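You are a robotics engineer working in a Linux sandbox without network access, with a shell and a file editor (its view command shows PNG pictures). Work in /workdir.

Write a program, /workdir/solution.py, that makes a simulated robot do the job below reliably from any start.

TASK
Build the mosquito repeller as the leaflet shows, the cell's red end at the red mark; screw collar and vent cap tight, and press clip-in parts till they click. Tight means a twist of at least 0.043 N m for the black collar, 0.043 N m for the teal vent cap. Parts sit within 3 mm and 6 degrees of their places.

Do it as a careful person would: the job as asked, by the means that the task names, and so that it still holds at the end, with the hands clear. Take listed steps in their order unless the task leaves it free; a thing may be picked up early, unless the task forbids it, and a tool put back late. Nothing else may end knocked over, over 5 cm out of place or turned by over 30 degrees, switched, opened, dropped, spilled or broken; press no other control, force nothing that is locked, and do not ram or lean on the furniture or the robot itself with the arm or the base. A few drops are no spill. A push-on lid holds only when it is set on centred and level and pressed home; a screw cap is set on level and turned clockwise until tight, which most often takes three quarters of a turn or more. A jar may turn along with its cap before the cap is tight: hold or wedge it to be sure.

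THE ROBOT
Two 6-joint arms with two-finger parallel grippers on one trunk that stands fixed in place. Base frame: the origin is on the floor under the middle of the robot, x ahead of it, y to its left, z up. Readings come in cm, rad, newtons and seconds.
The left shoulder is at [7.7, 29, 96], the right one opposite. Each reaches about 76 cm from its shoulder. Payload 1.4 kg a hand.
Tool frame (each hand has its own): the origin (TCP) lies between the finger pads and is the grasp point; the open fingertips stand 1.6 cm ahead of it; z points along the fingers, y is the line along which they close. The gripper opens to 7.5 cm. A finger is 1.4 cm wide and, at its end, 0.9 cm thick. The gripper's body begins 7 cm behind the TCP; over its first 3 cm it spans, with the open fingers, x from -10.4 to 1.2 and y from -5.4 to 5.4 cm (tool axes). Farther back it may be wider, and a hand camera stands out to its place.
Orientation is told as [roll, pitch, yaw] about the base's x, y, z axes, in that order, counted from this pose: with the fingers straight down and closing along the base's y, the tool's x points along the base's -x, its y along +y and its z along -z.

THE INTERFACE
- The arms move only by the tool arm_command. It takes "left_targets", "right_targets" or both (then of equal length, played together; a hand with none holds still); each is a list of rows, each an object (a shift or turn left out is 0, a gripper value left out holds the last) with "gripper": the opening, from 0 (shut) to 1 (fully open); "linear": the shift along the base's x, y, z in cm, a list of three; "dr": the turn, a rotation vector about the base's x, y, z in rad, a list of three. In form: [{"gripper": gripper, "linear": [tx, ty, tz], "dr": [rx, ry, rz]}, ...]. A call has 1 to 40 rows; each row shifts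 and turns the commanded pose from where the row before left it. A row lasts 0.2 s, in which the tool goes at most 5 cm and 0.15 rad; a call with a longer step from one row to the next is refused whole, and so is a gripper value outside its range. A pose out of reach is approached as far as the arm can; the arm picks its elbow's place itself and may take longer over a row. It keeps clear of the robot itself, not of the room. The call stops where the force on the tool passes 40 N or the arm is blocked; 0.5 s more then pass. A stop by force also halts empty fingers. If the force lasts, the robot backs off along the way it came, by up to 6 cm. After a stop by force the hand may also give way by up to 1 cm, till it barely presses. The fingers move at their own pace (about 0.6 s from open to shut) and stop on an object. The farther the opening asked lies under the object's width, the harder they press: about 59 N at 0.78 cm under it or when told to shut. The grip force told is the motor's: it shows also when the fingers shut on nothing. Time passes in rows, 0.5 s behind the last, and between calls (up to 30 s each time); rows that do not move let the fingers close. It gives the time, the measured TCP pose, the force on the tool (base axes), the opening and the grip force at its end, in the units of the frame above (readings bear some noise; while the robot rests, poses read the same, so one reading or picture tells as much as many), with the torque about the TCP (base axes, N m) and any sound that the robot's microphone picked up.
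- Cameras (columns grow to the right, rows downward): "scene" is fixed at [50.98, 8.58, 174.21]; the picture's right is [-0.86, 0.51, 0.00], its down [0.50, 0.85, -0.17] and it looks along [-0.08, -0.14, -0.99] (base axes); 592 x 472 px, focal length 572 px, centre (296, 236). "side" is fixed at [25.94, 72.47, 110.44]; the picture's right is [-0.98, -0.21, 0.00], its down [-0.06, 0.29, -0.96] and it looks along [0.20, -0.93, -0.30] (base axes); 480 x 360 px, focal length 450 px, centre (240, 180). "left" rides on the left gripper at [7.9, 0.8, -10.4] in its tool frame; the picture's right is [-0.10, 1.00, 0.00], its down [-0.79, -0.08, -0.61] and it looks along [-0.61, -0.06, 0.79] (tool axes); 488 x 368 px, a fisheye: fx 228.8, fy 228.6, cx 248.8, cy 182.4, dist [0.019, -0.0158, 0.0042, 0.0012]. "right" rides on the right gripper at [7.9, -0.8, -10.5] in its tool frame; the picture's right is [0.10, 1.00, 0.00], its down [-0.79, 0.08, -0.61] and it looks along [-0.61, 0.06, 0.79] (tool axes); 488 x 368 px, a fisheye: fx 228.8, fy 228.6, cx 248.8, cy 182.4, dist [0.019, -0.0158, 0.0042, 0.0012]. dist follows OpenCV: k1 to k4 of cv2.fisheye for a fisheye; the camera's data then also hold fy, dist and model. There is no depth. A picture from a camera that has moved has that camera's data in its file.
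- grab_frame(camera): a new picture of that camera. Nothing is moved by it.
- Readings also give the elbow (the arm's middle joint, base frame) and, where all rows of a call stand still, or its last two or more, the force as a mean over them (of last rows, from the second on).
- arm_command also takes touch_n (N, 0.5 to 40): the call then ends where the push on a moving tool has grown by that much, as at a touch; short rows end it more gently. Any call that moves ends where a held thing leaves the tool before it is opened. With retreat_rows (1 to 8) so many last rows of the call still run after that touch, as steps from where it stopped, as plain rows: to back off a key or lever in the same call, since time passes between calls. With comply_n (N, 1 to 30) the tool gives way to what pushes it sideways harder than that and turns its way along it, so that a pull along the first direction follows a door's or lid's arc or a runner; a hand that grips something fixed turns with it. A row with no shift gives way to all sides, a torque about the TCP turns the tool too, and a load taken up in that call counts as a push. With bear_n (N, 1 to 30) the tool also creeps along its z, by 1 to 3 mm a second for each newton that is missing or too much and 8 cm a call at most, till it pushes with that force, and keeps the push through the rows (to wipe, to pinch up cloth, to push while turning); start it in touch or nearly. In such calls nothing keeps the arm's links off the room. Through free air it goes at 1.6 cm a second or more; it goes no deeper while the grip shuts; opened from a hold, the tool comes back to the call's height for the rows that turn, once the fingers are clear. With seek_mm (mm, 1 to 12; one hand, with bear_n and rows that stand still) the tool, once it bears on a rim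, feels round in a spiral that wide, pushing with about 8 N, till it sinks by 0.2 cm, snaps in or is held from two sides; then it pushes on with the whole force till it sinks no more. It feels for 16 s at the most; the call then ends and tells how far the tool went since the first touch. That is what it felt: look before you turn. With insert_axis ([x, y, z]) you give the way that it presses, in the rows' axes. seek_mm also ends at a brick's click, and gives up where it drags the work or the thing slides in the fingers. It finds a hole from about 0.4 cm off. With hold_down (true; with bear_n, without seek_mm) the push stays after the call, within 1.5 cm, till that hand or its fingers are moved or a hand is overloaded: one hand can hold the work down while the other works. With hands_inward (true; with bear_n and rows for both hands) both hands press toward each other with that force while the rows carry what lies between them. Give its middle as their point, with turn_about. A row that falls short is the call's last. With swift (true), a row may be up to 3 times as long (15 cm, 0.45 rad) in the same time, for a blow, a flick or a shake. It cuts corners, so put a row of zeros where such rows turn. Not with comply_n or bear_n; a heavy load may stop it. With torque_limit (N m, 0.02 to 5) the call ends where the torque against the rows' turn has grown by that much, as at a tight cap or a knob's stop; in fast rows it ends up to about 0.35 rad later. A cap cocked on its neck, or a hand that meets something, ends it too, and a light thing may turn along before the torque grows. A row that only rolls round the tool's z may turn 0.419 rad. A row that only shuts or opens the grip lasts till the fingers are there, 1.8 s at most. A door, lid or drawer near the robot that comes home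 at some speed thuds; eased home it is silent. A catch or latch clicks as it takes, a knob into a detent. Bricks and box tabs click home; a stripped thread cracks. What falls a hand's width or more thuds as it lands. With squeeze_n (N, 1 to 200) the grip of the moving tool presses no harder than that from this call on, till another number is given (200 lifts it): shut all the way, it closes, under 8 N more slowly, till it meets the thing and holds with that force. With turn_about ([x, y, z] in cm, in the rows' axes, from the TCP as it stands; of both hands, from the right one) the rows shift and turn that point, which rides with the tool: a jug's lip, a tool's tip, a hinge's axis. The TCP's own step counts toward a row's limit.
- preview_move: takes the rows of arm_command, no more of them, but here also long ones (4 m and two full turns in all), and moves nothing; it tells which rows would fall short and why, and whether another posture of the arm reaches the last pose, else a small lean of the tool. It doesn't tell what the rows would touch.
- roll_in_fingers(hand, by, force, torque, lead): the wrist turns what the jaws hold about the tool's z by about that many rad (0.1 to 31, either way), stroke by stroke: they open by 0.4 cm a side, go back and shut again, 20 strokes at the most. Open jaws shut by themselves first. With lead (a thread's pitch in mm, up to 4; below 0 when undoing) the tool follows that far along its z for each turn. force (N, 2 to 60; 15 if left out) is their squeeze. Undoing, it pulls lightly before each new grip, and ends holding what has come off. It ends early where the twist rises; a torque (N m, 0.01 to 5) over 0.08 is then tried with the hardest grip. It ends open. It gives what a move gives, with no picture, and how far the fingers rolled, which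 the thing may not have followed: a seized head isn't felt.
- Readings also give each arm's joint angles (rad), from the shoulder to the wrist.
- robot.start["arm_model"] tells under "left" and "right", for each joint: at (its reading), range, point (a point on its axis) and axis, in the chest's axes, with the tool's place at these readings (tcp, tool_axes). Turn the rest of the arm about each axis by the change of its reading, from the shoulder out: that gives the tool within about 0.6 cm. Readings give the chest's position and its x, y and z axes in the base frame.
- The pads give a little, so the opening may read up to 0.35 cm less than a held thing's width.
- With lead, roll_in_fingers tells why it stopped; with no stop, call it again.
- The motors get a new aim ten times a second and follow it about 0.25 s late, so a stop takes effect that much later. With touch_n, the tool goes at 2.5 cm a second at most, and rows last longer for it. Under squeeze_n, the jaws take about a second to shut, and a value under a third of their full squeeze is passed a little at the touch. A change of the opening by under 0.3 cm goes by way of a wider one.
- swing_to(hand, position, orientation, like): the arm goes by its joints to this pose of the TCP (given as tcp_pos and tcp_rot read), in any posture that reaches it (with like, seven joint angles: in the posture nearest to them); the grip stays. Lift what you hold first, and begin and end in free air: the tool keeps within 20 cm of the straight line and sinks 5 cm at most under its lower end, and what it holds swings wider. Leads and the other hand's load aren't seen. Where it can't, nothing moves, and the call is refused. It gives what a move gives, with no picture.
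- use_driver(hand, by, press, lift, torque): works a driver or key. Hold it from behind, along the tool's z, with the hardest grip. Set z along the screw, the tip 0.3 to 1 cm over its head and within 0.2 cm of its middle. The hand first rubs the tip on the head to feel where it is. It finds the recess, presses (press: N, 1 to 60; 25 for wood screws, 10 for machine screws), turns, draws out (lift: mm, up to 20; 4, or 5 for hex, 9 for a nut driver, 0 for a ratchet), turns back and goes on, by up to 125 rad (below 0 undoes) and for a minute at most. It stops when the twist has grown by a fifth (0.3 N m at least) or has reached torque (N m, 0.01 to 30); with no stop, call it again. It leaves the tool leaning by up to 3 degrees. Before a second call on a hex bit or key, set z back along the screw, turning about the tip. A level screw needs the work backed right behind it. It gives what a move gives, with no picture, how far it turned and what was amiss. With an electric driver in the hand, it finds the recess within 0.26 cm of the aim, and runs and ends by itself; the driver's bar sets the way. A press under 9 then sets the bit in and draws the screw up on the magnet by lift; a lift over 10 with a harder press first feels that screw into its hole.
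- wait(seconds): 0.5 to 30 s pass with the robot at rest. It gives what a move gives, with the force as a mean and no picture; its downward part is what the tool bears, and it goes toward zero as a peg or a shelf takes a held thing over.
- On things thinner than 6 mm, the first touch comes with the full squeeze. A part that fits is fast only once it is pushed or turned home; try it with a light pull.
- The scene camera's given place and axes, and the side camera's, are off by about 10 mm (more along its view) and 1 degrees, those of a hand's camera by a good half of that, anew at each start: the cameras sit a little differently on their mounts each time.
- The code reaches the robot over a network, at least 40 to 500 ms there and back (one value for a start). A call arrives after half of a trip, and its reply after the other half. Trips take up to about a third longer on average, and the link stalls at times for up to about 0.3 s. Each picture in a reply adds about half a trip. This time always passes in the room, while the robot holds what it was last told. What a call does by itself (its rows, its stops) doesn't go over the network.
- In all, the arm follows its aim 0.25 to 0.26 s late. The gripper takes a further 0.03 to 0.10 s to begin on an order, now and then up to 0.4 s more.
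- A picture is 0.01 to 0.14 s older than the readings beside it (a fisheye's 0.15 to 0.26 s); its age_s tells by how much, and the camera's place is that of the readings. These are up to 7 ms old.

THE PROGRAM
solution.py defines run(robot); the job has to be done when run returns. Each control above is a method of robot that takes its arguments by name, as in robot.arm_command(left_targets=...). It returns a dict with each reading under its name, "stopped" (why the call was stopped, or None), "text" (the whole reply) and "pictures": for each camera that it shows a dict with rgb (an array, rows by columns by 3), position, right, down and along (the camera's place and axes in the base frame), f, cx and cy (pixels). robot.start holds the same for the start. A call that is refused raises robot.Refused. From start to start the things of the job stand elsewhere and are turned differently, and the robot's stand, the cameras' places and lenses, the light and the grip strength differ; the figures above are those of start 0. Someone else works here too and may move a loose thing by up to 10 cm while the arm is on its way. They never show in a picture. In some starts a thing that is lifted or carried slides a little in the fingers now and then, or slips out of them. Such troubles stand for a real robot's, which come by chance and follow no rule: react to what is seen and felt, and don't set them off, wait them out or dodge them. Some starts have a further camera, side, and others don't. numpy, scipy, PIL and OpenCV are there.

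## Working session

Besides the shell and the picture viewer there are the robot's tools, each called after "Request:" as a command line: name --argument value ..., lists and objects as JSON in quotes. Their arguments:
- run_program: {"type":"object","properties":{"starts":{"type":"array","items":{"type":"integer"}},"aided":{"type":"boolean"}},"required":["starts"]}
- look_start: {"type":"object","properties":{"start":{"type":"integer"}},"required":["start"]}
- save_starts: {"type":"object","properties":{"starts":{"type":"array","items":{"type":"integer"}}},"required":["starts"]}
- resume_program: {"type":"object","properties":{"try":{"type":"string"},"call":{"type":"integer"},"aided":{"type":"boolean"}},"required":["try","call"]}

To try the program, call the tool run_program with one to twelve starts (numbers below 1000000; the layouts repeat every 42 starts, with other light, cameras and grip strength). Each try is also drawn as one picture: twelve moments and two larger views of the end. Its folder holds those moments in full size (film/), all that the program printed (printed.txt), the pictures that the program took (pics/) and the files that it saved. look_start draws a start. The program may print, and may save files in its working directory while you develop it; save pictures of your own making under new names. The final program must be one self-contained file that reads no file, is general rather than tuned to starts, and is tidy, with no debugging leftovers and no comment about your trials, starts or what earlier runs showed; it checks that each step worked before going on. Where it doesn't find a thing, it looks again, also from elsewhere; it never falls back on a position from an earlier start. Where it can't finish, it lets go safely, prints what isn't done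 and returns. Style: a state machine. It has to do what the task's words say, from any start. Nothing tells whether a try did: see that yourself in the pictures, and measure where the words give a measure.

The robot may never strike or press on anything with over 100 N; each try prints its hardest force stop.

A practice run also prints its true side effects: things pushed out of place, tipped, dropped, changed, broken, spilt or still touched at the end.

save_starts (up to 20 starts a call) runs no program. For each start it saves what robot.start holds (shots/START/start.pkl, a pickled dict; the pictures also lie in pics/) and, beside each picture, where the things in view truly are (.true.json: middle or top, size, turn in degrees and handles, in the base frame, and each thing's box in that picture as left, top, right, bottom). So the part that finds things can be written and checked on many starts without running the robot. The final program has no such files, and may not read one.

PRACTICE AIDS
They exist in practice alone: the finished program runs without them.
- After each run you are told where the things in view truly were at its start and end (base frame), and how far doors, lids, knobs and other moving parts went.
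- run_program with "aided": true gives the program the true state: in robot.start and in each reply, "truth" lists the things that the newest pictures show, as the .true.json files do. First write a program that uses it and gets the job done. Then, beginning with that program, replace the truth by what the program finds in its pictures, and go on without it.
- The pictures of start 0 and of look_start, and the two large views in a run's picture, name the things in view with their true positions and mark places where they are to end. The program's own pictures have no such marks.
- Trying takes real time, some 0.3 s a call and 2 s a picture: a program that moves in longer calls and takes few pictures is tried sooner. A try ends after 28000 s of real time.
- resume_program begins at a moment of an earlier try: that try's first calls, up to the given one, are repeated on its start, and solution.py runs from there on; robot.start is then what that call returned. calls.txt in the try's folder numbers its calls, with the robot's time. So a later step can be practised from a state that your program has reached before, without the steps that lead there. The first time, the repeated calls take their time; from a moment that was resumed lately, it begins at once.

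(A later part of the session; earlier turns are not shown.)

```bash
cd /workdir; cat src/k_job.py
```

```text
# ---------------------------------------------------------------- the job

MOST_TROUBLES, MOST_GRIPS, MOST_MISSES = 12, 16, 14     # for each part
SQUEEZE, PRESSES = 40, (8, 14, 21, 28)                  # N
TIGHT = 0.043                                           # N m
SLIPPING_TWIST = 3.7 * TIGHT                            # the fingers slip on a screwed part at about this twist
FINGER_FRICTION = 0.73
SINK_PER_RAD = 0.05


class Job:
    """The state machine. Each state is a method that returns the next state."""

    def __init__(self, robot):
        self.bench, self.refusal = Bench(robot), robot.Refused
        self.todo, self.leg, self.foot_slides = list(STEPS), None, 0
        self.begin_part()

    def begin_part(self):
        self.troubles, self.grips, self.shunned = 0, 0, []
        self.turn, self.ledges, self.pressed = 0, [], []
        self.next_rim()
        self.engaged, self.screwed, self.stiff_strokes = False, 0.0, 0
        self.bench.sounds.clear()
        self.heard_before = 0

    def next_rim(self):
        self.misses, self.silent_presses = [], 0
        self.hole, self.drift = np.zeros((2, 3))

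    def run(self):
        state = self.survey
        while state:
            state = self.step(state)

    def step(self, state):
        try:
            return state()
        except (Trouble, self.refusal, np.linalg.LinAlgError) as trouble:
            print(trouble)
            self.troubles += 1
            if state == self.finish:
                return None
            return self.recover if self.troubles < MOST_TROUBLES + 4 else self.finish

    @property
    def name(self):
        return self.todo[0]

    @property
    def part(self):
        return PARTS[self.name]

    @property
    def hand(self):
        return self.leg.hand

    @property
    def holding(self):
        return bool(self.leg and self.hand.held)

    @property
    def tip(self):
        """The point of the held part that has to find its way in (tool frame)."""
        return self.hand.held.middle if self.name == "cell" else self.hand.held.T[:3, 3]

    @property
    def clicked(self):
        return self.part.fixing == CLIP and "snap" in self.bench.sounds[self.heard_before:]

    @property
    def open_clips(self):
        """How many clips are open, going by what has been heard since this part was begun."""
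        return (self.part.fixing == CLIP) + self.bench.sounds.count("pop") - self.bench.sounds.count("snap")

    @property
    def carrier(self):
        return self.bench.things[self.part.carrier]

    @property
    def seat(self):
        return seat_poses(self.name, self.carrier)[self.turn]

    def over_seat(self, height):
        """The tool pose that holds the part this far above its seat."""
        return shifted(self.seat, height * EZ) @ inverse(self.hand.held.T)

    def offset(self):
        """Where the tip is from its place at home, in the carrier's axes."""
        return (apply(self.hand.tool, self.tip) - apply(self.over_seat(0), self.tip)) @ self.carrier.T[:3, :3]

    def widest_opening(self, T, relief):
        openings = np.minimum(self.leg.width + np.array([2.4, 1.6, 1.1, 0.7, 0.5]), Arm.OPEN)
        return next((opening for opening in openings if relief.close_room(T, self.leg.width, opening + 0.3) > 0), openings[-1])

    def goal_costs(self, goals, relief):
        """How badly each of some poses suits the part as it is held."""
        tools = goals @ inverse(self.hand.held.T)
        joints, reach = self.hand.cal.solve(tools)
        reach = np.minimum(reach, self.hand.cal.solve(shifted(tools, 3 * EZ))[1])
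        room = relief.close_room(tools, self.leg.width, self.leg.width + 1.0)
        cost = 10 * np.maximum(0.3 - reach, 0) + 100 * (reach < 0.02) + 5 * np.maximum(0.2 - room, 0)
        return cost + 4 * tools[:, 2, 1] ** 2 + 2 * (1 + tools[:, 2, 2]) + 0.3 * np.abs(joints[:, 5])

    def hover(self, hand, T, opening=None, name=None):
        """Goes above a tool pose and makes sure that everything around it is still in its place."""
        relief = self.bench.relief()
        self.bench.use(hand)
        hand.travel(hand.clear_above(T, relief, opening or hand.width), relief, opening)
        self.bench.check_around(self.bench.look(hand, name), T[:3, 3], name)

    def withdraw(self, hand):
        hand.slide(hand.clear_above(hand.tool, self.bench.relief(), hand.width))

    def close_on(self, name):
        """Takes the leg's grip on a part and returns the part's pose in the tool frame."""
        bench, hand, leg, thing = self.bench, self.hand, self.leg, self.bench.things[name]
        planned = squared_up(name, thing.T)

        def grasp(back=0.0):
            T = aligned(name, thing.T, planned) @ leg.grip
            return shifted(T, back * unit(EZ - T[2, 1] * T[:3, 1]))

        self.hover(hand, grasp(2), self.widest_opening(grasp(), bench.relief(*{name} - {"foot"})), name)
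        self.shunned.append((hand, grasp()))
        if abs(grasp()[2, 1]) > 0.1:
            hand.slide(grasp(2))
        hand.slide(grasp(0.5))
        bench.look(hand, name)
        hand.settle(grasp(), FINGERTIP * EZ, within=0.07, tilt=0.025)
        before = inverse(hand.tool) @ thing.T
        hand.grip(0, squeeze_n=SQUEEZE)
        if not (0.5 * leg.width if leg.goals is None else leg.width - 0.37) < hand.width < leg.width + 0.2:
            raise Trouble(f"the fingers missed the {PARTS[name].title}")
        self.shunned.pop()
        return before

    # States: finding and picking up.

    def survey(self):
        self.bench.survey()
        return self.locate

    def locate(self):
        bench = self.bench
        if self.troubles >= MOST_TROUBLES or self.grips > MOST_GRIPS:
            return self.put_aside if self.holding else self.finish
        bench.find_lost(0.3 * self.troubles, needed=("foot", self.name))
        for name in ("foot", self.name):
            if name in bench.lost:
                raise Trouble(f"the {PARTS[name].title} is nowhere to be seen")
        if self.holding:
            return self.approach if self.leg.final else self.put_aside
        if bench.things[self.name].base:
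            return self.check
        if "refill" in self.todo and self.foot_slides < 3:
            self.leg = better_place(bench)
            if self.leg:
                return self.slide_foot
        bench.inspect(self.name, bench.things[self.name].middle, max(2, SHAPES[self.name].radius), 19, 0.3 * self.troubles)
        if self.name in bench.lost:
            raise Trouble(f"the {self.part.title} is not where it was")
        return self.plan

    def slide_foot(self):
        bench, hand, foot = self.bench, self.hand, self.bench.things["foot"]
        self.foot_slides += 1
        shift = self.leg.goals[:3, 3] - foot.T[:3, 3]
        held = self.close_on("foot")
        hand.slide(shifted(hand.tool, shift), 0.6, free=False)
        hand.relax()
        foot.T = shifted(foot.T, (hand.tool @ held - foot.T)[:3, 3] * [1, 1, 0])
        foot.cov = RESTING
        hand.open_to(hand.opening)
        self.withdraw(hand)
        bench.inspect("foot", foot.middle, 2, 25)
        return self.locate

    def plan(self):
        self.grips += 1
        name, bench, shunned = self.name, self.bench, self.shunned
        self.leg = (Planner(name, bench).first_leg(shunned) or Planner(name, bench, bold=True).first_leg(shunned)
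                    or freeing_leg(name, bench, shunned))
        if not self.leg:
            raise Trouble(f"no grip takes the {self.part.title} to its place")
        return self.pick

    def pick(self):
        hand, leg = self.hand, self.leg
        before = self.close_on(self.name)
        hand.take(self.name, before if leg.goals is None else gripped(self.name, before))
        del self.bench.things[self.name]
        self.heard_before = len(self.bench.sounds)
        hand.slide(shifted(hand.tool, 2 * EZ), 0.6)
        if leg.goals is None:
            return self.put_aside
        return self.approach if leg.final else self.set_down

    def put_aside(self):
        """Picks free spots for the held part, so that it can be gripped anew. A freed part keeps its attitude at first."""
        planner, T = Planner(self.name, self.bench), self.hand.tool @ self.hand.held.T
        for rests in (self.part.stops, [T[:3, :3]])[self.leg.goals is None and self.grips < 2:]:
            stops = planner.stops(rests, T[:3, 3])[0]
            goals = (stops[norm(stops[:, :2, 3] - T[:2, 3], axis=1) > 3, None] @ like_turns(self.name)).reshape(-1, 4, 4)
            if len(goals) and self.goal_costs(goals, planner.relief).min() < 5:
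                break
        if not len(goals):
            raise Trouble(f"there is no free spot for the {self.part.title}")
        self.leg.goals, self.leg.final = goals, False
        return self.set_down

    def set_down(self):
        bench, hand, relief, shape = self.bench, self.hand, self.bench.relief(), SHAPES[self.name]
        goals, closing = self.leg.goals, hand.held.T[1, :3]
        middles, levels = goals[:, :3] @ [*shape.middle, 1], (goals[:, 2, :3] @ shape.corners.T).min(1) + goals[:, 2, 3]
        tilted = np.array([laid(shape, goals[:, :3, :3] @ rotation(slack * closing), middles, levels) for slack in (0, -SLACK, SLACK)])
        costs = np.array([self.goal_costs(poses, relief) + 0.7 * (k > 0) for k, poses in enumerate(tilted)])
        slack, k = np.unravel_index(costs.argmin(), costs.shape)
        self.hover(hand, tilted[slack, k] @ inverse(hand.held.T))
        tool = tilted[slack, k] @ inverse(hand.held.T)
        hand.slide(shifted(tool, 0.4 * EZ))
        hand.settle(tool, FINGERTIP * EZ, within=0.3, tilt=0.03, above=(0.1, 0.55))
        hand.dip((hand.tool - tool)[2, 3] + 0.25, FINGERTIP * EZ)
        hand.relax()
        drift = (apply(hand.tool, hand.held.middle) - middles[k]) * [1, 1, 0]
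        bench.place(Thing(self.name, shifted(goals[k], drift), RESTING, level=True))
        bench.things[self.name].lead = 1.0
        hand.open_to(self.widest_opening(hand.tool, relief))
        self.withdraw(hand)
        return self.locate

    # States: fitting.

    def approach(self):
        self.turn = self.goal_costs(shifted(seat_poses(self.name, self.carrier), self.part.spare * EZ), self.bench.relief()).argmin()
        self.hover(self.hand, self.over_seat(0), name=self.part.carrier)
        self.ledges = list(self.part.ledges)
        self.next_rim()
        return self.align

    def align(self):
        """Lines the part up just above the next rim, so that it comes down where the hole is likeliest to be."""
        bench, hand, ledge = self.bench, self.hand, self.ledges[0]
        self.hole = likeliest_hole(self.misses, self.part.play)
        aside = self.carrier.T[:3, :3] @ (self.hole - self.drift)
        if self.offset()[2] < ledge - self.part.throat:
            hand.slide(shifted(hand.tool, (ledge + 0.4 - self.offset()[2]) * EZ), 0.6, free=False)
        for k in range(4):
            far = norm(self.offset() - ledge * EZ) > 1.0
            if not far and (k or not self.misses):
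                bench.look(hand, self.part.carrier)
            if self.goal_costs(shifted(self.seat, self.part.spare * EZ)[None], bench.relief())[0] > 5:
                print(f"the {self.part.title} sits badly in the fingers")
                self.withdraw(hand)
                return self.put_aside
            if norm(gap(self.over_seat(0), hand.tool)[3:]) > 0.3:
                raise Trouble(f"the {self.part.title} has swung in the fingers")
            if far or norm(self.offset()[:2]) > 1.5:
                hand.slide(self.over_seat(ledge + 0.5), 0.6)
            elif hand.settle(shifted(self.over_seat(ledge), aside), self.tip, within=0.045, above=(0.18, 0.7),
                             tilt=0.008 + 0.04 / hand.held.shape.radius, free=ledge == self.part.ledges[0]) < 0.35:
                break
        return self.insert

    def insert(self):
        """Dips the part past the next rim, and looks how far it has got."""
        hand, part, ledge = self.hand, self.part, self.ledges[0]
        last = len(self.ledges) == 1
        self.engaged = part.fixing == SCREW and last
        hand.dip(self.offset()[2] - ledge + part.throat + 0.35, self.tip)
        if 0.03 < ledge - self.offset()[2] < part.throat and part.widths[0] > 1 and not (self.engaged or self.clicked):
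            hand.push(5, self.tip)
        hand.relax()
        if self.clicked:
            return self.release
        hand.knocked = True
        self.bench.look(hand, part.carrier)
        *aside, height = self.offset()
        if norm(aside) > max(part.play) + (0.25 if height > ledge - part.throat else 0.6):
            self.engaged = False
            return self.caught
        if self.engaged:
            return self.screw
        if part.fixing == CLIP and last:
            return self.press if -0.25 < height < ledge - 0.12 else self.caught
        if height > ledge - part.throat:
            return self.caught
        if last:
            return self.sink
        self.ledges.pop(0)
        self.next_rim()
        return self.align if height > self.ledges[0] else self.insert

    def caught(self):
        """The part has come down on the rim. The height of that touch tells how a slim part is really held."""
        before = self.offset()
        rise = self.ledges[0] - 0.03 - before[2]
        if norm(before[:2]) < 0.8 and (rise < 0 or self.part.widths[0] < 3 and len(self.misses) < 4 and not self.silent_presses):
            self.hand.touched(self.tip, np.clip(rise * (0.8 if rise < 0 else 0.3 if self.misses else 0.6), -0.5, 0.5))
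        self.drift[:2] = np.clip(self.drift + 0.4 * np.clip(before - self.hole, -0.2, 0.2), -0.25, 0.25)[:2]
        self.misses = [miss + self.offset() - before for miss in (*self.misses, before)]
        if len(self.misses) > MOST_MISSES:
            self.leg.final = self.name == "wick" and self.troubles % 3 < 2
            raise Trouble(f"the {self.part.title} does not find its way in")
        return self.insert if norm(before[:2]) < 0.5 and self.hand.rub(self.tip) else self.align

    def sink(self):
        """Lowers a loose part to the bottom."""
        hand, spare = self.hand, self.part.spare
        if self.offset()[2] > spare + 0.4:
            hand.slide(self.over_seat(spare + 0.2), 0.4, free=False)
        hand.push(4, self.tip)
        hand.relax()
        self.bench.look(hand, self.part.carrier)
        if self.offset()[2] > self.ledges[0] - self.part.throat:
            return self.caught
        self.engaged = True
        return self.release

    def press_until(self, done, hand, point, forces=PRESSES):
        for force in forces:
            if not done():
                hand.push(force, point)
        hand.relax()

    def press(self):
        """Presses a clip-in part, hard only if it is surely past the rim. If it is in but won't click, it is let go."""
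        ledge = self.ledges[0]
        self.press_until(lambda: self.clicked or self.offset()[2] < -0.35, self.hand, self.tip,
                         PRESSES if self.offset()[2] < ledge - 0.4 else PRESSES[:2])
        if self.clicked:
            return self.release
        self.bench.look(self.hand, self.part.carrier)
        *aside, height = self.offset()
        askew = angle_between((self.hand.tool @ self.hand.held.T)[:3, 2], self.seat[:3, 2]) > 0.15
        if norm(aside) < 0.25 and -0.25 < height < ledge - 0.12 and not askew:
            self.silent_presses += 1
            if height < ledge - 0.45 or self.silent_presses > 2:
                return self.release
        return self.caught

    def turned(self, angle, height):
        """The tool pose after a clockwise turn about the seat's axis."""
        R, axis = about(2, -angle), self.seat[:3, 3]
        return pose(R, axis - R @ axis) @ self.over_seat(height)

    def stroke_ends(self):
        """How far the hand can turn back and on about the seat's axis."""
        angles = np.arange(-40, 41) / 10
        tools = self.turned(angles, 0.1)
        room = self.bench.relief().close_room(tools, self.leg.width, self.leg.width + 1.0, tight=True)
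        reach = np.minimum(self.hand.cal.solve(tools)[1], self.hand.cal.solve(shifted(tools, 2.5 * EZ))[1] + 0.05)
        blocked = angles[(reach < 0.07) | (room < min(room[40], 0) - 0.1)]
        first, last = blocked[blocked < 0].max(initial=-4) + 0.1, blocked[blocked > 0].min(initial=4) - 0.1
        if last - first < 0.7:
            raise Trouble(f"there is no room to turn the {self.part.title}")
        return first, last

    def arc(self, end, step=0.12, sink=0.0, **options):
        """Turns the hand about the seat's axis to an angle, sinking by so much for each rad."""
        hand, roll = self.hand, self.hand.u[5]
        turns = np.linspace(0, end - self.angle, int(abs(end - self.angle) / step) + 2)[1:]
        try:
            hand.follow([hand.cal.joints_for(self.turned(self.angle + turn, max(self.height - sink * turn, 0))) for turn in turns], **options)
        finally:
            rolled = roll - hand.u[5]
            turn = rolled + wrap(gap(self.turned(self.angle, 0), hand.tool)[5] - rolled)
            self.angle, self.height = self.angle + turn, max(self.height - sink * turn, 0)

    def screw(self):
        self.angle, self.height = 0.0, np.clip(self.offset()[2] - 0.15, 0, self.part.ledges[-1])
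        self.range, self.stiff_strokes = self.stroke_ends(), 0
        return self.stroke if self.range[1] > 0.6 else self.wind_back

    def stroke(self):
        """Turns the part on, slowly near the thread's end, with a grip so light that it slips well past tight."""
        hand, stiff = self.hand, False
        hand.grip(0, squeeze_n=100 * SLIPPING_TWIST / (FINGER_FRICTION * self.leg.width))
        if abs(hand.width - self.leg.width) > 0.3:
            raise Trouble(f"the {self.part.title} is not between the fingers")
        while not stiff and self.range[1] - self.angle > 0.25:
            start, easy = self.angle, self.part.thread - 0.6 - self.screwed
            turn, step = (min(easy, 1.5), 0.12) if easy > 0.4 and not self.stiff_strokes else (0.4, 0.05)
            try:
                self.arc(min(start + turn, self.range[1]), step, SINK_PER_RAD, free=False, ease=False, torque_limit=1.5 * TIGHT)
                stiff = hand.twist > SLIPPING_TWIST or self.angle - start < 0.1
            except Stopped as stop:
                if "torque" not in str(stop):
                    break
                stiff = True
            self.screwed += self.angle - start
            self.stiff_strokes = self.stiff_strokes + 1 if stiff else 0
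        enough = 2 if self.screwed > self.part.thread - 0.6 else 4
        return self.release if self.stiff_strokes >= enough or self.screwed > self.part.thread + 4 else self.wind_back

    def wind_back(self):
        """Lets go, and centres the hand for the next stroke."""
        hand = self.hand
        hand.relax()
        hand.grip(self.leg.width + 0.9)
        if self.range[1] - self.angle < 0.7:
            self.arc(max(self.range[0], self.angle - max(self.part.thread + 1 - self.screwed, 1.5)))
        hand.settle(self.turned(self.angle, self.height), hand.held.middle, within=0.08, tilt=0.03, above=(-0.15, 0.15))
        return self.stroke

    def release(self):
        bench, hand, self.engaged = self.bench, self.hand, False
        hand.relax()
        base, opening = self.carrier.base or self.carrier, self.widest_opening(hand.tool, bench.relief())
        bench.place(Thing(self.name, inverse(base.T) @ self.seat, base=base))
        self.leg.grip, self.pressed = inverse(squared_up(self.name, self.seat)) @ self.over_seat(0.1), []
        hand.open_to(opening)
        self.withdraw(hand)
        return self.check

    def seen_home(self):
        """Whether the part is seen in its place from two sides, and whether it is at least near it."""
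        bench = self.bench
        bench.views = []
        bench.look_around(bench.things[self.name].middle, 18, 0.3 * self.troubles, self.name)
        if not bench.views:
            return False, False
        seen, rise = bench.measure(self.name, bench.views)
        return seen.rating > SURE and rise < 0.25, seen.rating > FOUND and rise < 1.5

    def check(self):
        """A clip-in part is home if it has clicked; any other must be seen in its place."""
        bench, part = self.bench, self.part
        if (self.open_clips > 0 or self.name == "cap" and not self.pressed) and self.to_press():
            return self.press_home
        home, near = (True, True) if part.fixing == CLIP and self.open_clips <= 0 else self.seen_home()
        if home and (part.fixing != SCREW or self.stiff_strokes):
            if self.open_clips > 0:
                print("a clip has not been heard to click")
            self.todo.pop(0)
            self.begin_part()
            return self.locate if self.todo else self.finish
        print(f"the {part.title} is not home yet")
        self.troubles += 1
        if self.troubles >= MOST_TROUBLES:
            return self.finish
        if part.fixing == SCREW and near:
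            return self.grip_again
        bench.lose(self.name)
        return self.locate

    def to_press(self):
        """The fitted parts whose clips may be open, the likeliest first. Work on top of the shell tends to unclip it."""
        fitted = [name for name in reversed(STEPS) if name in self.bench.things and self.bench.things[name].base]
        covered = {"holder": "collar", "ring": "cap"}
        names = [name for name in fitted if PARTS[name].fixing == CLIP and covered.get(name) not in fitted]
        if "pop" not in self.bench.sounds:
            names = [name for name in names if name in (self.name, self.part.carrier)]
        if "snap" in self.bench.sounds:
            names.sort(key=lambda name: name != "shell")
        return sorted((name for name in names if self.pressed.count(name) < 2), key=self.pressed.count)

    def press_home(self):
        """Presses on top of a fitted part with the fingertips."""
        name, point = self.to_press()[0], FINGERTIP * EZ
        self.pressed.append(name)
        leg = pressing_leg(name, self.bench)
        if leg:
            hand, before = leg.hand, self.open_clips
            self.hover(hand, shifted(self.bench.things[name].T @ leg.grip, 0.5 * EZ), leg.width, name)
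            tool = shifted(self.bench.things[name].T @ leg.grip, 0.2 * EZ)
            hand.slide(shifted(tool, 0.8 * EZ))
            hand.settle(tool, point, within=0.08, tilt=0.04, above=(0.5, 1.0))
            hand.dip(1.1, point)
            self.press_until(lambda: self.open_clips < before or (hand.tool - tool)[2, 3] < -0.7, hand, point)
            self.withdraw(hand)
        return self.check

    def grip_again(self):
        """Goes back to a part that sits on its thread, where it must not be lifted."""
        self.close_on(self.name)
        self.hand.take(self.name, inverse(self.hand.tool) @ self.seat)
        del self.bench.things[self.name]
        self.engaged = True
        return self.screw

    # States: when something went wrong, and at the end.

    def recover(self):
        for hand in self.bench.hands:
            if hand.held and hand.emptied and not self.engaged:
                self.bench.lost[self.name], hand.held = apply(hand.tool, hand.held.middle), None
            if hand.held and (self.engaged or self.leg.final and self.clicked):
                return self.release
            if not hand.held and hand.width < hand.opening - 0.3:
                hand.open_to(hand.opening)
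            self.withdraw(hand)
        return self.locate

    def finish(self):
        if self.todo:
            print("Not done:", ", ".join(PARTS[name].title for name in self.todo))
        relief = self.bench.relief()
        if self.holding:
            hand = self.hand
            hand.slide(shifted(hand.tool, -max(relief.wide_room(hand.tool, hand.width, hand.load_points) - 0.2, 0) * EZ))
            hand.open_to(self.leg.width + 1)
        for hand in self.bench.hands:
            hand.park(relief)


def run(robot):
    Job(robot).run()
```

```bash
cd /workdir; cat src/e_room.py src/f_hand.py src/g_parts.py
```

```text
# ---------------------------------------------------------------- room for the hands

def finger_side(z):
    """A finger's least x and its thickness, at z in the tool frame."""
    return (np.interp(z, [-5.2, -4.6, -3.7, -2.5, 0.1, 1.6], [-10, -8, -6, -4.5, -1.8, -0.6]),
            np.interp(z, [-7, -4.9, -1.2, 1.6], [2.6, 2.2, 0.9, 0.9]))


def hand_points(least, most):
    """Points that the fingers' ends sweep between two openings, and points on the rest of the hand and its line of sight."""
    def level(z, xs, ys):
        back, thick = finger_side(z)
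        return product(np.linspace(back, 0.6, xs), np.outer([-1, 1], np.linspace(least / 2, most / 2 + thick, ys)).flat, [z])

    ends = [point for z, xs in ((1.6, 3), (0.8, 3), (-0.4, 3), (-1.6, 4), (-2.7, 5)) for point in level(z, xs, 3)]
    rest = [*(point for z in (-3.7, -4.5, -5.2) for point in level(z, 4, 2)),
            *product(np.linspace(-10.4, 1.2, 6), np.linspace(-5.4, 5.4, 6), [-7]),
            *product([-10.4, 1.2], np.linspace(-5.4, 5.4, 5), [-10]),
            *[(x, y, z) for x, z in ((3, -10.6), (5.5, -10.6), (8, -10.2), (10.3, -10.6)) for y in (-2, 0, 2)],
            *np.outer([0.55, 0.75], [7.9, 0, -10.4]),
            *product([-9, 0], [-4, 0, 4], [-13, -16, -19, -22, -25])]
    return np.array(ends), np.array(rest)


class Relief:
    """Height maps of the table and what stands on it, grown by a fine and a coarse margin."""

    CELL, ORIGIN, SIZE = 0.125, np.array([5.0, -70.0]), (640, 1120)

    def __init__(self, things, blanket=0.0):
        top = np.full(self.SIZE, TABLE + blanket, np.float32)
        x, y = (self.ORIGIN[k] + self.CELL * np.arange(self.SIZE[k]) for k in range(2))
        for thing in things:
            if thing.name == "pad":
                ahead, aside = x - thing.middle[0], y - thing.middle[1]
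                leaflet = np.outer(np.clip((ahead - 12) * 1.45, 0, 28), np.abs(aside - 9.5) < 22.5)
                top = np.maximum(top, (TABLE + leaflet).astype(np.float32))
            for hull in thing.shape.hulls if thing.name != "leaflet" else ():
                X = apply(thing.T, hull)
                outline = cv2.convexHull(((X[:, :2] - self.ORIGIN) / self.CELL * 16).astype(np.int32)[:, ::-1])
                inside = cv2.fillConvexPoly(np.zeros(self.SIZE, np.uint8), outline, 1, shift=4) > 0
                top[inside] = np.maximum(top[inside], X[:, 2].max())
        self.exact = top
        self.fine, self.coarse = (cv2.dilate(top, cv2.getStructuringElement(cv2.MORPH_ELLIPSE, (n, n))) for n in (5, 19))

    def height(self, X, top):
        i = np.clip(np.rint((X[..., :2] - self.ORIGIN) / self.CELL).astype(int), 0, np.array(self.SIZE) - 1)
        return top[i[..., 0], i[..., 1]]

    def above(self, T, points, top):
        X = points @ np.swapaxes(T[..., :3, :3], -1, -2) + T[..., None, :3, 3]
        return (X[..., 2] - self.height(X, top)).min(-1)

    def close_room(self, T, least, most, tight=False):
        """Room under the fingers at work; the hand's body must keep a wider berth."""
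        fingers, body = hand_points(least, most)
        return np.minimum(self.above(T, fingers, self.exact if tight else self.fine), self.above(T, body, self.coarse) - 0.3)

    def wide_room(self, T, opening, load=()):
        """Room under the hand and its load when under way."""
        return self.above(T, np.vstack([*hand_points(opening, opening), np.reshape(load, (-1, 3))]), self.coarse)


# ---------------------------------------------------------------- a hand with its camera

FINGER_OUTLINE = np.array([(-5.638, 0.261, -4.361), (-1.791, 0.013, 0.064), (-0.542, 0.036, 1.6), (0.547, 0.036, 1.6),
                           (0.547, 0.312, 1.6), (0.634, 0.744, -1.195), (0.749, 2.163, -4.886), (0.769, 2.31, -5.54)])
FINGER_OUTWARD = [-EY, -EY, EZ - EY, EZ, EY, EY, EY]
BODY_ROW = 262
DETOURS = ((-1, 0, 0.5), (-1, 0.5, 0.5), (-1, 1, 0), (0, -1, 1), (1, -1.6, 0.6))    # shoulder, elbow, wrist: up or outwards
ROUGH, FINE = (12, 9, 7, 5, 4, 3, 2, 2), (6, 4, 3, 2, 2)


def finger_outlines(opening):
    return [((FINGER_OUTLINE + [0, opening / 2, 0]) * [1, side, 1], np.array([1, side, 1])) for side in (-1, 1)]


def pad_evidence(view, cameras, margin):
    """How well the pad's rim, bluer inside than out, fits these camera poses (in the pad's frame)."""
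    blue = np.log((view.image[..., 2] + 5) / (view.image[..., 0] + 5))
    rim = np.array([(s, t)[::k] for s in (-1, 1) for t in np.linspace(-0.92, 0.92, 12) for k in (-1, 1)])
    outward = np.trunc(rim)
    facing = ((cameras[:, None, :2, 3] - rim * PAD_HALF) * outward).sum(2) > 0
    uv = []
    for d, z in ((-margin, PAD_TOP), (margin, np.where(facing, 0, PAD_TOP)[..., None])):
        X = np.c_[rim * PAD_HALF + d * outward, [0] * len(rim)] + z * EZ
        uv.append(view.pixels((X - cameras[:, None, :3, 3]) @ cameras[:, :3, :3]))
    contrast = np.clip(view.sample(uv[0], blue) - view.sample(uv[1], blue) - 0.3, -0.3, 0.6)
    return (contrast * view.shows(uv[0]) * view.shows(uv[1])).sum(1)


def likely_cameras(view, pad):
    """Camera poses from which the pad looks as it does, by a search that narrows step by step."""
    rng, root = np.random.default_rng(0), np.linalg.cholesky(view.cov)
    best = np.zeros((1, 6))
    for scale, margin in ((1.3, 1.6), (0.6, 1.1), (0.35, 0.7), (0.2, 0.45), (0.1, 0.3), (0.05, 0.25)):
        tries = np.vstack([best, best[rng.integers(len(best), size=2000)] + scale * rng.normal(size=(2000, 6))])
        d = tries @ root.T
        cameras = pose(Rotation.from_rotvec(d[:, 3:]).as_matrix() @ view.T[:3, :3], view.eye + d[:, :3])
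        order = np.argsort(0.05 * (tries ** 2).sum(1) - pad_evidence(view, inverse(pad.T) @ cameras, margin))
        best = tries[order[:30]]
    return cameras[order[:30:6]]


def table_grid(low, high, step):
    x, y = np.meshgrid(*(np.arange(a, b + 1e-6, step) for a, b in zip(low, high)), indexing="ij")
    return np.stack([x, y, TABLE + 0 * x], -1)


class Hand(Arm):
    """An arm that knows where its camera is and finds its way over the table."""

    def __init__(self, robot, name, sounds):
        super().__init__(robot, name, sounds)
        self.held, self.taken, self.touch, self.knocked = None, None, None, False
        self.span, self.opening = 0.0, self.OPEN
        self.white, self.whites = np.ones(3), []
        picture = robot.start["pictures"][name]
        self.mount = inverse(self.chain.forward(self.u)) @ View(picture).T
        self.fit_mount(picture)

    def fit_mount(self, picture):
        """Finds the camera's true place on the hand from the outline of the fingers."""
        shape = Shape(BLACK, 0.25)
        for outline, mirror in finger_outlines(self.width):
            for a, b, outward in zip(outline, outline[1:], FINGER_OUTWARD):
                facing = unit(self.mount[:3, 3] - a)
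                shape.line(a, b, facing, facing, outward * mirror, DARK)
        fingers, told, best = Thing("fingers", np.eye(4), shape=shape), View(picture, self.mount), 0
        told.free[BODY_ROW:] = 0
        for shift in product((-0.7, 0, 0.7), repeat=3):
            view = told.moved(shifted(told.T, shift), spread(*[0.6] * 3, *[0.005] * 3))
            matched = adjust([view], [fingers], [view], [], ROUGH)["fingers"][0]
            if matched > best:
                best, self.mount = matched, view.T

    def view_of(self, picture):
        view = View(picture, self.mount)
        for outline, _ in finger_outlines(self.width):
            polygon = np.rint(view.project(outline)).astype(np.int32)
            polygon = np.vstack([polygon, [(polygon[-1, 0], 368), (polygon[0, 0], 368)]])
            cv2.polylines(cv2.fillPoly(view.free, [polygon], 0), [polygon], True, 0, 5)
        view.free[BODY_ROW:, 60:-60] = 0
        view.T, view.white = self.tool @ self.mount, self.white
        view.sensitivity = self.cal.sensitivity(self.u, view.eye - self.cal.x[15:18])
        view.cov = view.sensitivity @ self.cal.P @ view.sensitivity.T + spread(*[0.01] * 3, *[0.0005] * 3)
        return view

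    def snap(self):
        """A view taken with the arm at rest."""
        self.read(self.robot.wait(seconds=0.5))
        return self.view_of(self.robot.grab_frame(camera=self.name)["pictures"][self.name])

    def locate(self, view, landmarks, scene):
        """Fits the view to the pad and other landmarks; False if they don't look as expected."""
        expected = view.T

        def fit(start):
            trial = view.moved(expected)
            return *sum(adjust([trial], landmarks, [trial], scene, FINE, [start]).values()), trial

        searched = nudged(expected, -best_nudge(view, landmarks, scene, view.eye, view.cov + spread(*[0.15] * 3, 0, 0, 0)))
        fits = [fit(expected), fit(searched)]
        if all(matched < 0.45 * seen for matched, seen, _ in fits) or np.trace(view.cov[3:, 3:]) > 0.02 ** 2:
            fits += map(fit, likely_cameras(view, landmarks[0]))
        matched, seen, best = max(fits, key=lambda f: f[0] - 0.3 * f[1])
        change = gap(best.T, expected)
        if matched < max(12, 0.35 * seen) or change @ np.linalg.solve(view.cov, change) > 60:
            return False
        view.T = best.T
        return True

    def take(self, name, T):
        """Notes a part between the fingers, at pose T in the tool frame."""
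        self.held, self.taken, self.touch, self.knocked, self.span = Thing(name, T), T, None, False, self.width

    @property
    def emptied(self):
        return self.width < 0.75 * self.span - 0.1

    def check_grip(self, view, scene):
        """Fits the held part to a view, in the tool frame.

        A small part's size is a poor cue to its distance; a point at which it has touched something is a good one.
        """
        if self.emptied:
            raise Trouble(f"the {PARTS[self.held.name].title} has slipped out of the fingers")
        name, radius, own = self.held.name, self.held.shape.radius, view.moved(self.mount)
        scene = [Thing(thing.name, inverse(self.tool) @ thing.T) for thing in scene if thing.base or thing.name == "foot"]

        def fit(start, touch=None, search=False):
            anchor, depth = (EZ, min(0.12, 0.05 * radius ** 2)) if touch is None else (touch, 0.01)
            ray, pivot = unit(anchor - own.eye), lever(start[:3, 3] - anchor)
            cov = spread(0.01, 0.04, 0.01, 0.002, 0.06 if radius < 1.5 or self.knocked else 0.012, 0.002)
            cov[3:, 3:] += np.outer(start[:3, 2], start[:3, 2]) * (0.06 if name == "ring" else 0) ** 2
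            for direction, sigma in ((cross(ray, EY), 0.1 + 0.04 * radius * search), (ray, depth)):
                cov[:3, :3] += sigma ** 2 * np.outer(direction, direction)
            trial = Thing(name, start, pivot @ cov @ pivot.T)
            starts = [nudged(start, best_nudge(own, [trial], scene, start[:3, 3], trial.cov))] if search else []
            adjust([own], [trial], [trial], scene, FINE[search:], starts)
            trial.rating = rating(trial, [own], scene)
            return trial

        plain, searched = (fit(self.taken, self.touch, search) for search in (False, True))
        self.held = searched if searched.rating > plain.rating + 0.05 else plain
        if self.held.rating < SURE:
            swings = (0, -QUARTER, QUARTER, np.pi) if radius < 3 and self.held.rating < 0.5 else (0,)
            slid = max((fit(self.slid_pose(own, swing)) for swing in swings), key=lambda trial: trial.rating)
            if slid.rating > max(self.held.rating + 0.2, FOUND):
                self.held, self.taken, self.touch = slid, slid.T, None

    def slid_pose(self, own, swing):
        """The held part's pose if it has slid down between the fingers, or swung in them by about this much."""
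        down, search = unit(-self.tool[2, :3] * [1, 0, 1]), Search(self.held.name, [own], [])
        middle, R = apply(self.taken, self.held.shape.middle), about(1, swing)
        start = pose(R, middle - R @ middle) @ self.taken

        def poses(p):
            R = about(1, p[:, 2])
            return pose(R, EZ - R @ EZ + np.outer(p[:, 0], down) + np.outer(p[:, 1], cross(down, EY))) @ start

        sigma = np.array([0.25 * self.held.shape.radius, 0.04, 0.2])
        return search.climb(poses, np.zeros((12, 3)), sigma, [(12, 25, 1), (6, 25, 1), (3, 25, 1), (2, 25, 1)])[0][1]

    def touched(self, point, rise):
        """A touch has shown that a point of the held part stands this much higher than it seemed to the camera."""
        ray = point - self.mount[:3, 3]
        shift = ray * rise / (self.tool[2, :3] @ ray)
        self.taken = self.held.T = shifted(self.held.T, shift)
        self.touch = point + shift

    @property
    def load_points(self):
        if not self.held:
            return ()
        shape = self.held.shape
        return apply(self.held.T, np.vstack([shape.corners, shape.skin[::1 + len(shape.skin) // 150, :3]]))

    def line_to(self, T, start=None, step=1.5):
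        """Joint waypoints along a straight line."""
        start = self.tool if start is None else start
        d = gap(T, start)
        n = int(max(norm(d[:3]) / step, norm(d[3:]) / 0.08)) + 1
        return [self.cal.joints_for(nudged(start, d * k / n)) for k in range(1, n + 1)]

    def clear_above(self, T, relief, opening):
        """The lowest pose straight above T from which the hand can travel."""
        poses = shifted(np.tile(T, (29, 1, 1)), np.outer(np.arange(29) / 2, EZ))
        poses = poses[:max(1, np.argmin(np.r_[self.cal.solve(poses)[1] > 0.01, False]))]
        return poses[np.argmax(np.r_[relief.wide_room(poses[:-1], opening, self.load_points) > 1.2, True])]

    def slide(self, T, step=1.0, **options):
        self.follow(self.line_to(T, step=step), **options)

    def travel(self, T, relief, opening=None):
        """Goes up, over everything on the way, and straight down to T."""
        opening = self.opening if opening is None else opening
        widest = self.width if self.held else max(opening, self.width)
        leave, arrive = self.clear_above(self.tool, relief, self.width), self.clear_above(T, relief, widest)
        a, b = self.cal.joints_for(leave), self.cal.joints_for(arrive)
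        least = min(1.0, *relief.wide_room(np.array([leave, arrive]), widest, self.load_points)) - 0.3
        s, ways = np.linspace(0, 1, 61)[:, None], []
        share, (error_a, error_b) = np.clip(s * 1.4 - 0.2, 0, 1), (self.cal.terms(u) @ self.cal.x for u in (a, b))
        for size, detour in product(np.arange(0, 0.7, 0.06), DETOURS):
            arch = np.minimum(1, 5 * np.minimum(s, 1 - s)) * size * np.array([0, *detour, 0, 0])
            path = np.clip(a + (b - a) * share + arch, self.chain.low, self.chain.high)
            tools = shifted(self.chain.forward(path + error_a + (error_b - error_a) * share), self.cal.x[15:18])
            ways.append((relief.wide_room(tools, widest, self.load_points).min(), path))
            if ways[-1][0] > least:
                break
        room, path = max(ways, key=lambda way: way[0])
        if room < min(least, 0) - 0.5:
            raise Trouble(f"there is no free way for the {self.name} hand")
        length = np.r_[0, np.cumsum(np.abs(np.diff(path, axis=0) / [0.08, 0.08, 0.1, 0.1, 0.1, 0.13]).max(1) + 1e-6)]
        marks = length[-1] * (1 - (1 - np.linspace(0, 1, int(1.3 * length[-1]) + 2)[1:]) ** 1.3)
        path = np.array([np.interp(marks, length, column) for column in path.T]).T
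        if norm(gap(leave, self.tool)) > 0.1:
            self.slide(leave, 1.5)
        self.opening = opening
        descent = self.line_to(T, arrive, 1.0) if norm(gap(T, arrive)) > 0.1 else []
        if not self.held and least < 0.5 and abs(opening - self.width) > 0.3 and len(path) > 2:
            self.follow(path[:len(path) // 3])
            path = path[len(path) // 3:]
        self.follow([*path, *[b] * bool(descent), *descent], None if self.held else opening)

    def vantage(self, point, distance, relief, bearing=0.0, slant=0.45):
        """A tool pose from which the camera sees the point well, from about this side."""
        away = point - self.chain.base
        bearings, slants, distances = (g.ravel() for g in np.meshgrid(
            np.arange(-1.6, 1.61, 0.2), np.arange(0.15, 1.2, 0.1), distance * np.array([1, 1.15, 1.35, 1.6, 2])))
        turn = about(2, np.arctan2(away[1], away[0]) + bearings)
        ahead = np.arctan2(-self.mount[0, 2], self.mount[2, 2])
        R = turn @ about(1, ahead - slants - 0.3) @ DOWN
        eye = point - distances[:, None] * (turn @ about(1, -slants) @ -EZ)
        T = pose(R, eye - R @ self.mount[:3, 3])
        cost = np.abs(bearings - bearing) + 2 * np.abs(slants - slant) + 3 * (distances / distance - 1)
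        for shares, top in ((np.linspace(0.2, 0.4, 4), relief.exact), (np.linspace(0.45, 1, 12), relief.coarse)):
            sight = point + (eye - point)[:, None] * shares[:, None]
            cost += 5 * (relief.height(sight, top) > sight[..., 2]).any(1)
        cost += 100 * ((self.cal.solve(T)[1] < 0.06) | (relief.wide_room(T, self.OPEN, self.load_points) < 1.3))
        return T[cost.argmin()], cost.min()

    def park(self, relief):
        u = np.array([0.55 * np.sign(self.chain.base[1]), 0.15, 0.15, -0.3, 0, 0])
        if np.abs(u - self.u).max() > 0.1:
            self.travel(self.cal.true_pose(u), relief)

    def open_to(self, opening):
        self.held, self.opening = None, min(opening, self.OPEN)
        self.grip(self.opening)


# ---------------------------------------------------------------- the parts

UPRIGHT, PROPPED, LYING, INVERTED = about(1, [0, 1.16, QUARTER, np.pi])
ROUND_RESTS = (UPRIGHT, LYING, INVERTED)
PLUG_RESTS = (*ROUND_RESTS, PROPPED)
BOX_RESTS = (*ROUND_RESTS, about(0, QUARTER))
BOX_STOPS = (UPRIGHT, LYING, about(0, QUARTER))
LOOSE, CLIP, SCREW = range(3)


@dataclass
class Part:
    title: str
    rests: tuple                # the attitudes in which it can lie on a flat surface, the usual one first
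    stops: tuple = ROUND_RESTS[:2]      # those in which it may be set down on its way
    turns: int = 0              # in how many turns about its z it fits; 0 for any
    hollow: tuple = None        # the middle of its hollow in the pad, and how deep it sits there
    widths: tuple = ()          # between the fingers, closing along its y and its x; one if it is round
    band: tuple = ()            # where along its z it can be gripped: from, best, to
    carrier: str = None         # the part that it is fitted to
    seat: np.ndarray = None     # its pose in the carrier's frame when it is home
    ledges: tuple = ()          # the heights above home at which it can catch on a rim, the highest first
    play: tuple = (0.05, 0.05)  # how far off it can be, along the carrier's x and y, and still go in
    throat: float = 0.3         # how far below such a rim it must get to be surely in
    spare: float = 0.0          # how far above home the fingers may have to let go
    fixing: int = LOOSE
    thread: float = 0.0         # how far it turns from the start of its thread until it is tight
    straddle: float = 0.0       # how far the fingertips open to press on its top


PARTS = {
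    "foot": Part("heater foot", (UPRIGHT,), turns=1),
    "shell": Part("heater shell", BOX_RESTS, BOX_STOPS, turns=2, widths=(5.0, 5.6), band=(1.0, 4.8, 6.7),
                  carrier="foot", seat=pose(t=(SOCKET_X, 0, FOOT_TOP)), ledges=(2.1, 0.78), fixing=CLIP, straddle=5.5),
    "cap": Part("vent cap", ROUND_RESTS, widths=(4.88,), band=(0.1, 1.2, 2.3),
                carrier="shell", seat=pose(t=(0, 0, SHELL_TOP)), ledges=(0.57,), fixing=SCREW, thread=3 * np.pi),
    "cover": Part("cell cover", (*BOX_RESTS, about(1, 0.45)), (UPRIGHT, about(0, 1.4), about(1, 0.85)), turns=2,
                  hollow=(-5.5, -11, 0.55), widths=(np.inf, 2.7), band=(0.55, 1.25, 1.9),
                  carrier="foot", seat=pose(t=(BAY_X, 0, FOOT_TOP - 0.55)), ledges=(0.55,), fixing=CLIP),
    "refill": Part("refill", BOX_RESTS, BOX_STOPS, turns=2, widths=(3.0, 3.6), band=(0.5, 2.8, 3.9),
                   carrier="foot", seat=pose(t=(SOCKET_X, 0, 2.0)), ledges=(1.2,)),
    "cell": Part("heater cell", (LYING, UPRIGHT, INVERTED), (LYING,), hollow=(6, -11, 0.2), widths=(1.8,), band=(0, 3.2, 6.4),
                 carrier="foot", seat=pose(about(0, -QUARTER), (BAY_X, -3.2, 2.4)), ledges=(0.9,), play=(0.3, 0.055), spare=0.4),
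    "ring": Part("heating ring", (UPRIGHT, about(0, 0.3), LYING, INVERTED), turns=2, hollow=(0, 1.8, 0.42),
                 widths=(2.84,), band=(0.45, 1.6, 2.2),
                 carrier="shell", seat=pose(t=(0, 0, 6.41)), ledges=(1.66, 0.42), fixing=CLIP, straddle=1.1),
    "collar": Part("collar", ROUND_RESTS, widths=(2.58,), band=(0.1, 1.2, 2.15),
                   carrier="refill", seat=pose(t=(0, 0, 4.28)), ledges=(1.92, 1.12), fixing=SCREW, thread=4 * np.pi),
    "button": Part("button cap", PLUG_RESTS, hollow=(-7.5, 1.8, 0.6), widths=(1.72,), band=(0.62, 1.1, 1.6),
                   carrier="foot", seat=pose(t=(LAMP_X, -2, FOOT_TOP - 0.62)), ledges=(0.62,), fixing=CLIP),
    "lens": Part("lamp lens", PLUG_RESTS, hollow=(-7.5, -4.5, 0.6), widths=(1.22,), band=(0.62, 1.1, 1.6),
                 carrier="foot", seat=pose(t=(LAMP_X, 2, FOOT_TOP - 0.62)), ledges=(0.62,), fixing=CLIP),
    "holder": Part("wick holder", PLUG_RESTS, hollow=(-7.5, 9.8, 0.6), widths=(1.66,), band=(0.6, 1.0, 1.4),
                   carrier="refill", seat=pose(t=(0, 0, 4.8)), ledges=(0.6,), fixing=CLIP),
    "wick": Part("wick", (UPRIGHT, LYING), (LYING,), hollow=(7.2, -4.5, 1.2), widths=(0.7,), band=(0, 7.4, 8.5),
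                 carrier="refill", seat=pose(t=(0, 0, 0.4)), ledges=(6.1,), play=(0.1, 0.1), throat=0.6),
}
STEPS = ("cell", "cover", "lens", "button", "refill", "holder", "collar", "wick", "shell", "ring", "cap")
HOLLOWS = np.array([np.add(PARTS[name].hollow[:2], offset) for name, offsets in (
    ("cover", np.outer([-3.9, 3.9], EY[:2])), ("cell", np.outer([-2.7, -1, 1, 2.7], EX[:2])), ("ring", np.outer([-1, 1], EY[:2])),
    ("button", [0]), ("lens", [0]), ("holder", [0]), ("wick", [0])) for offset in offsets])
```

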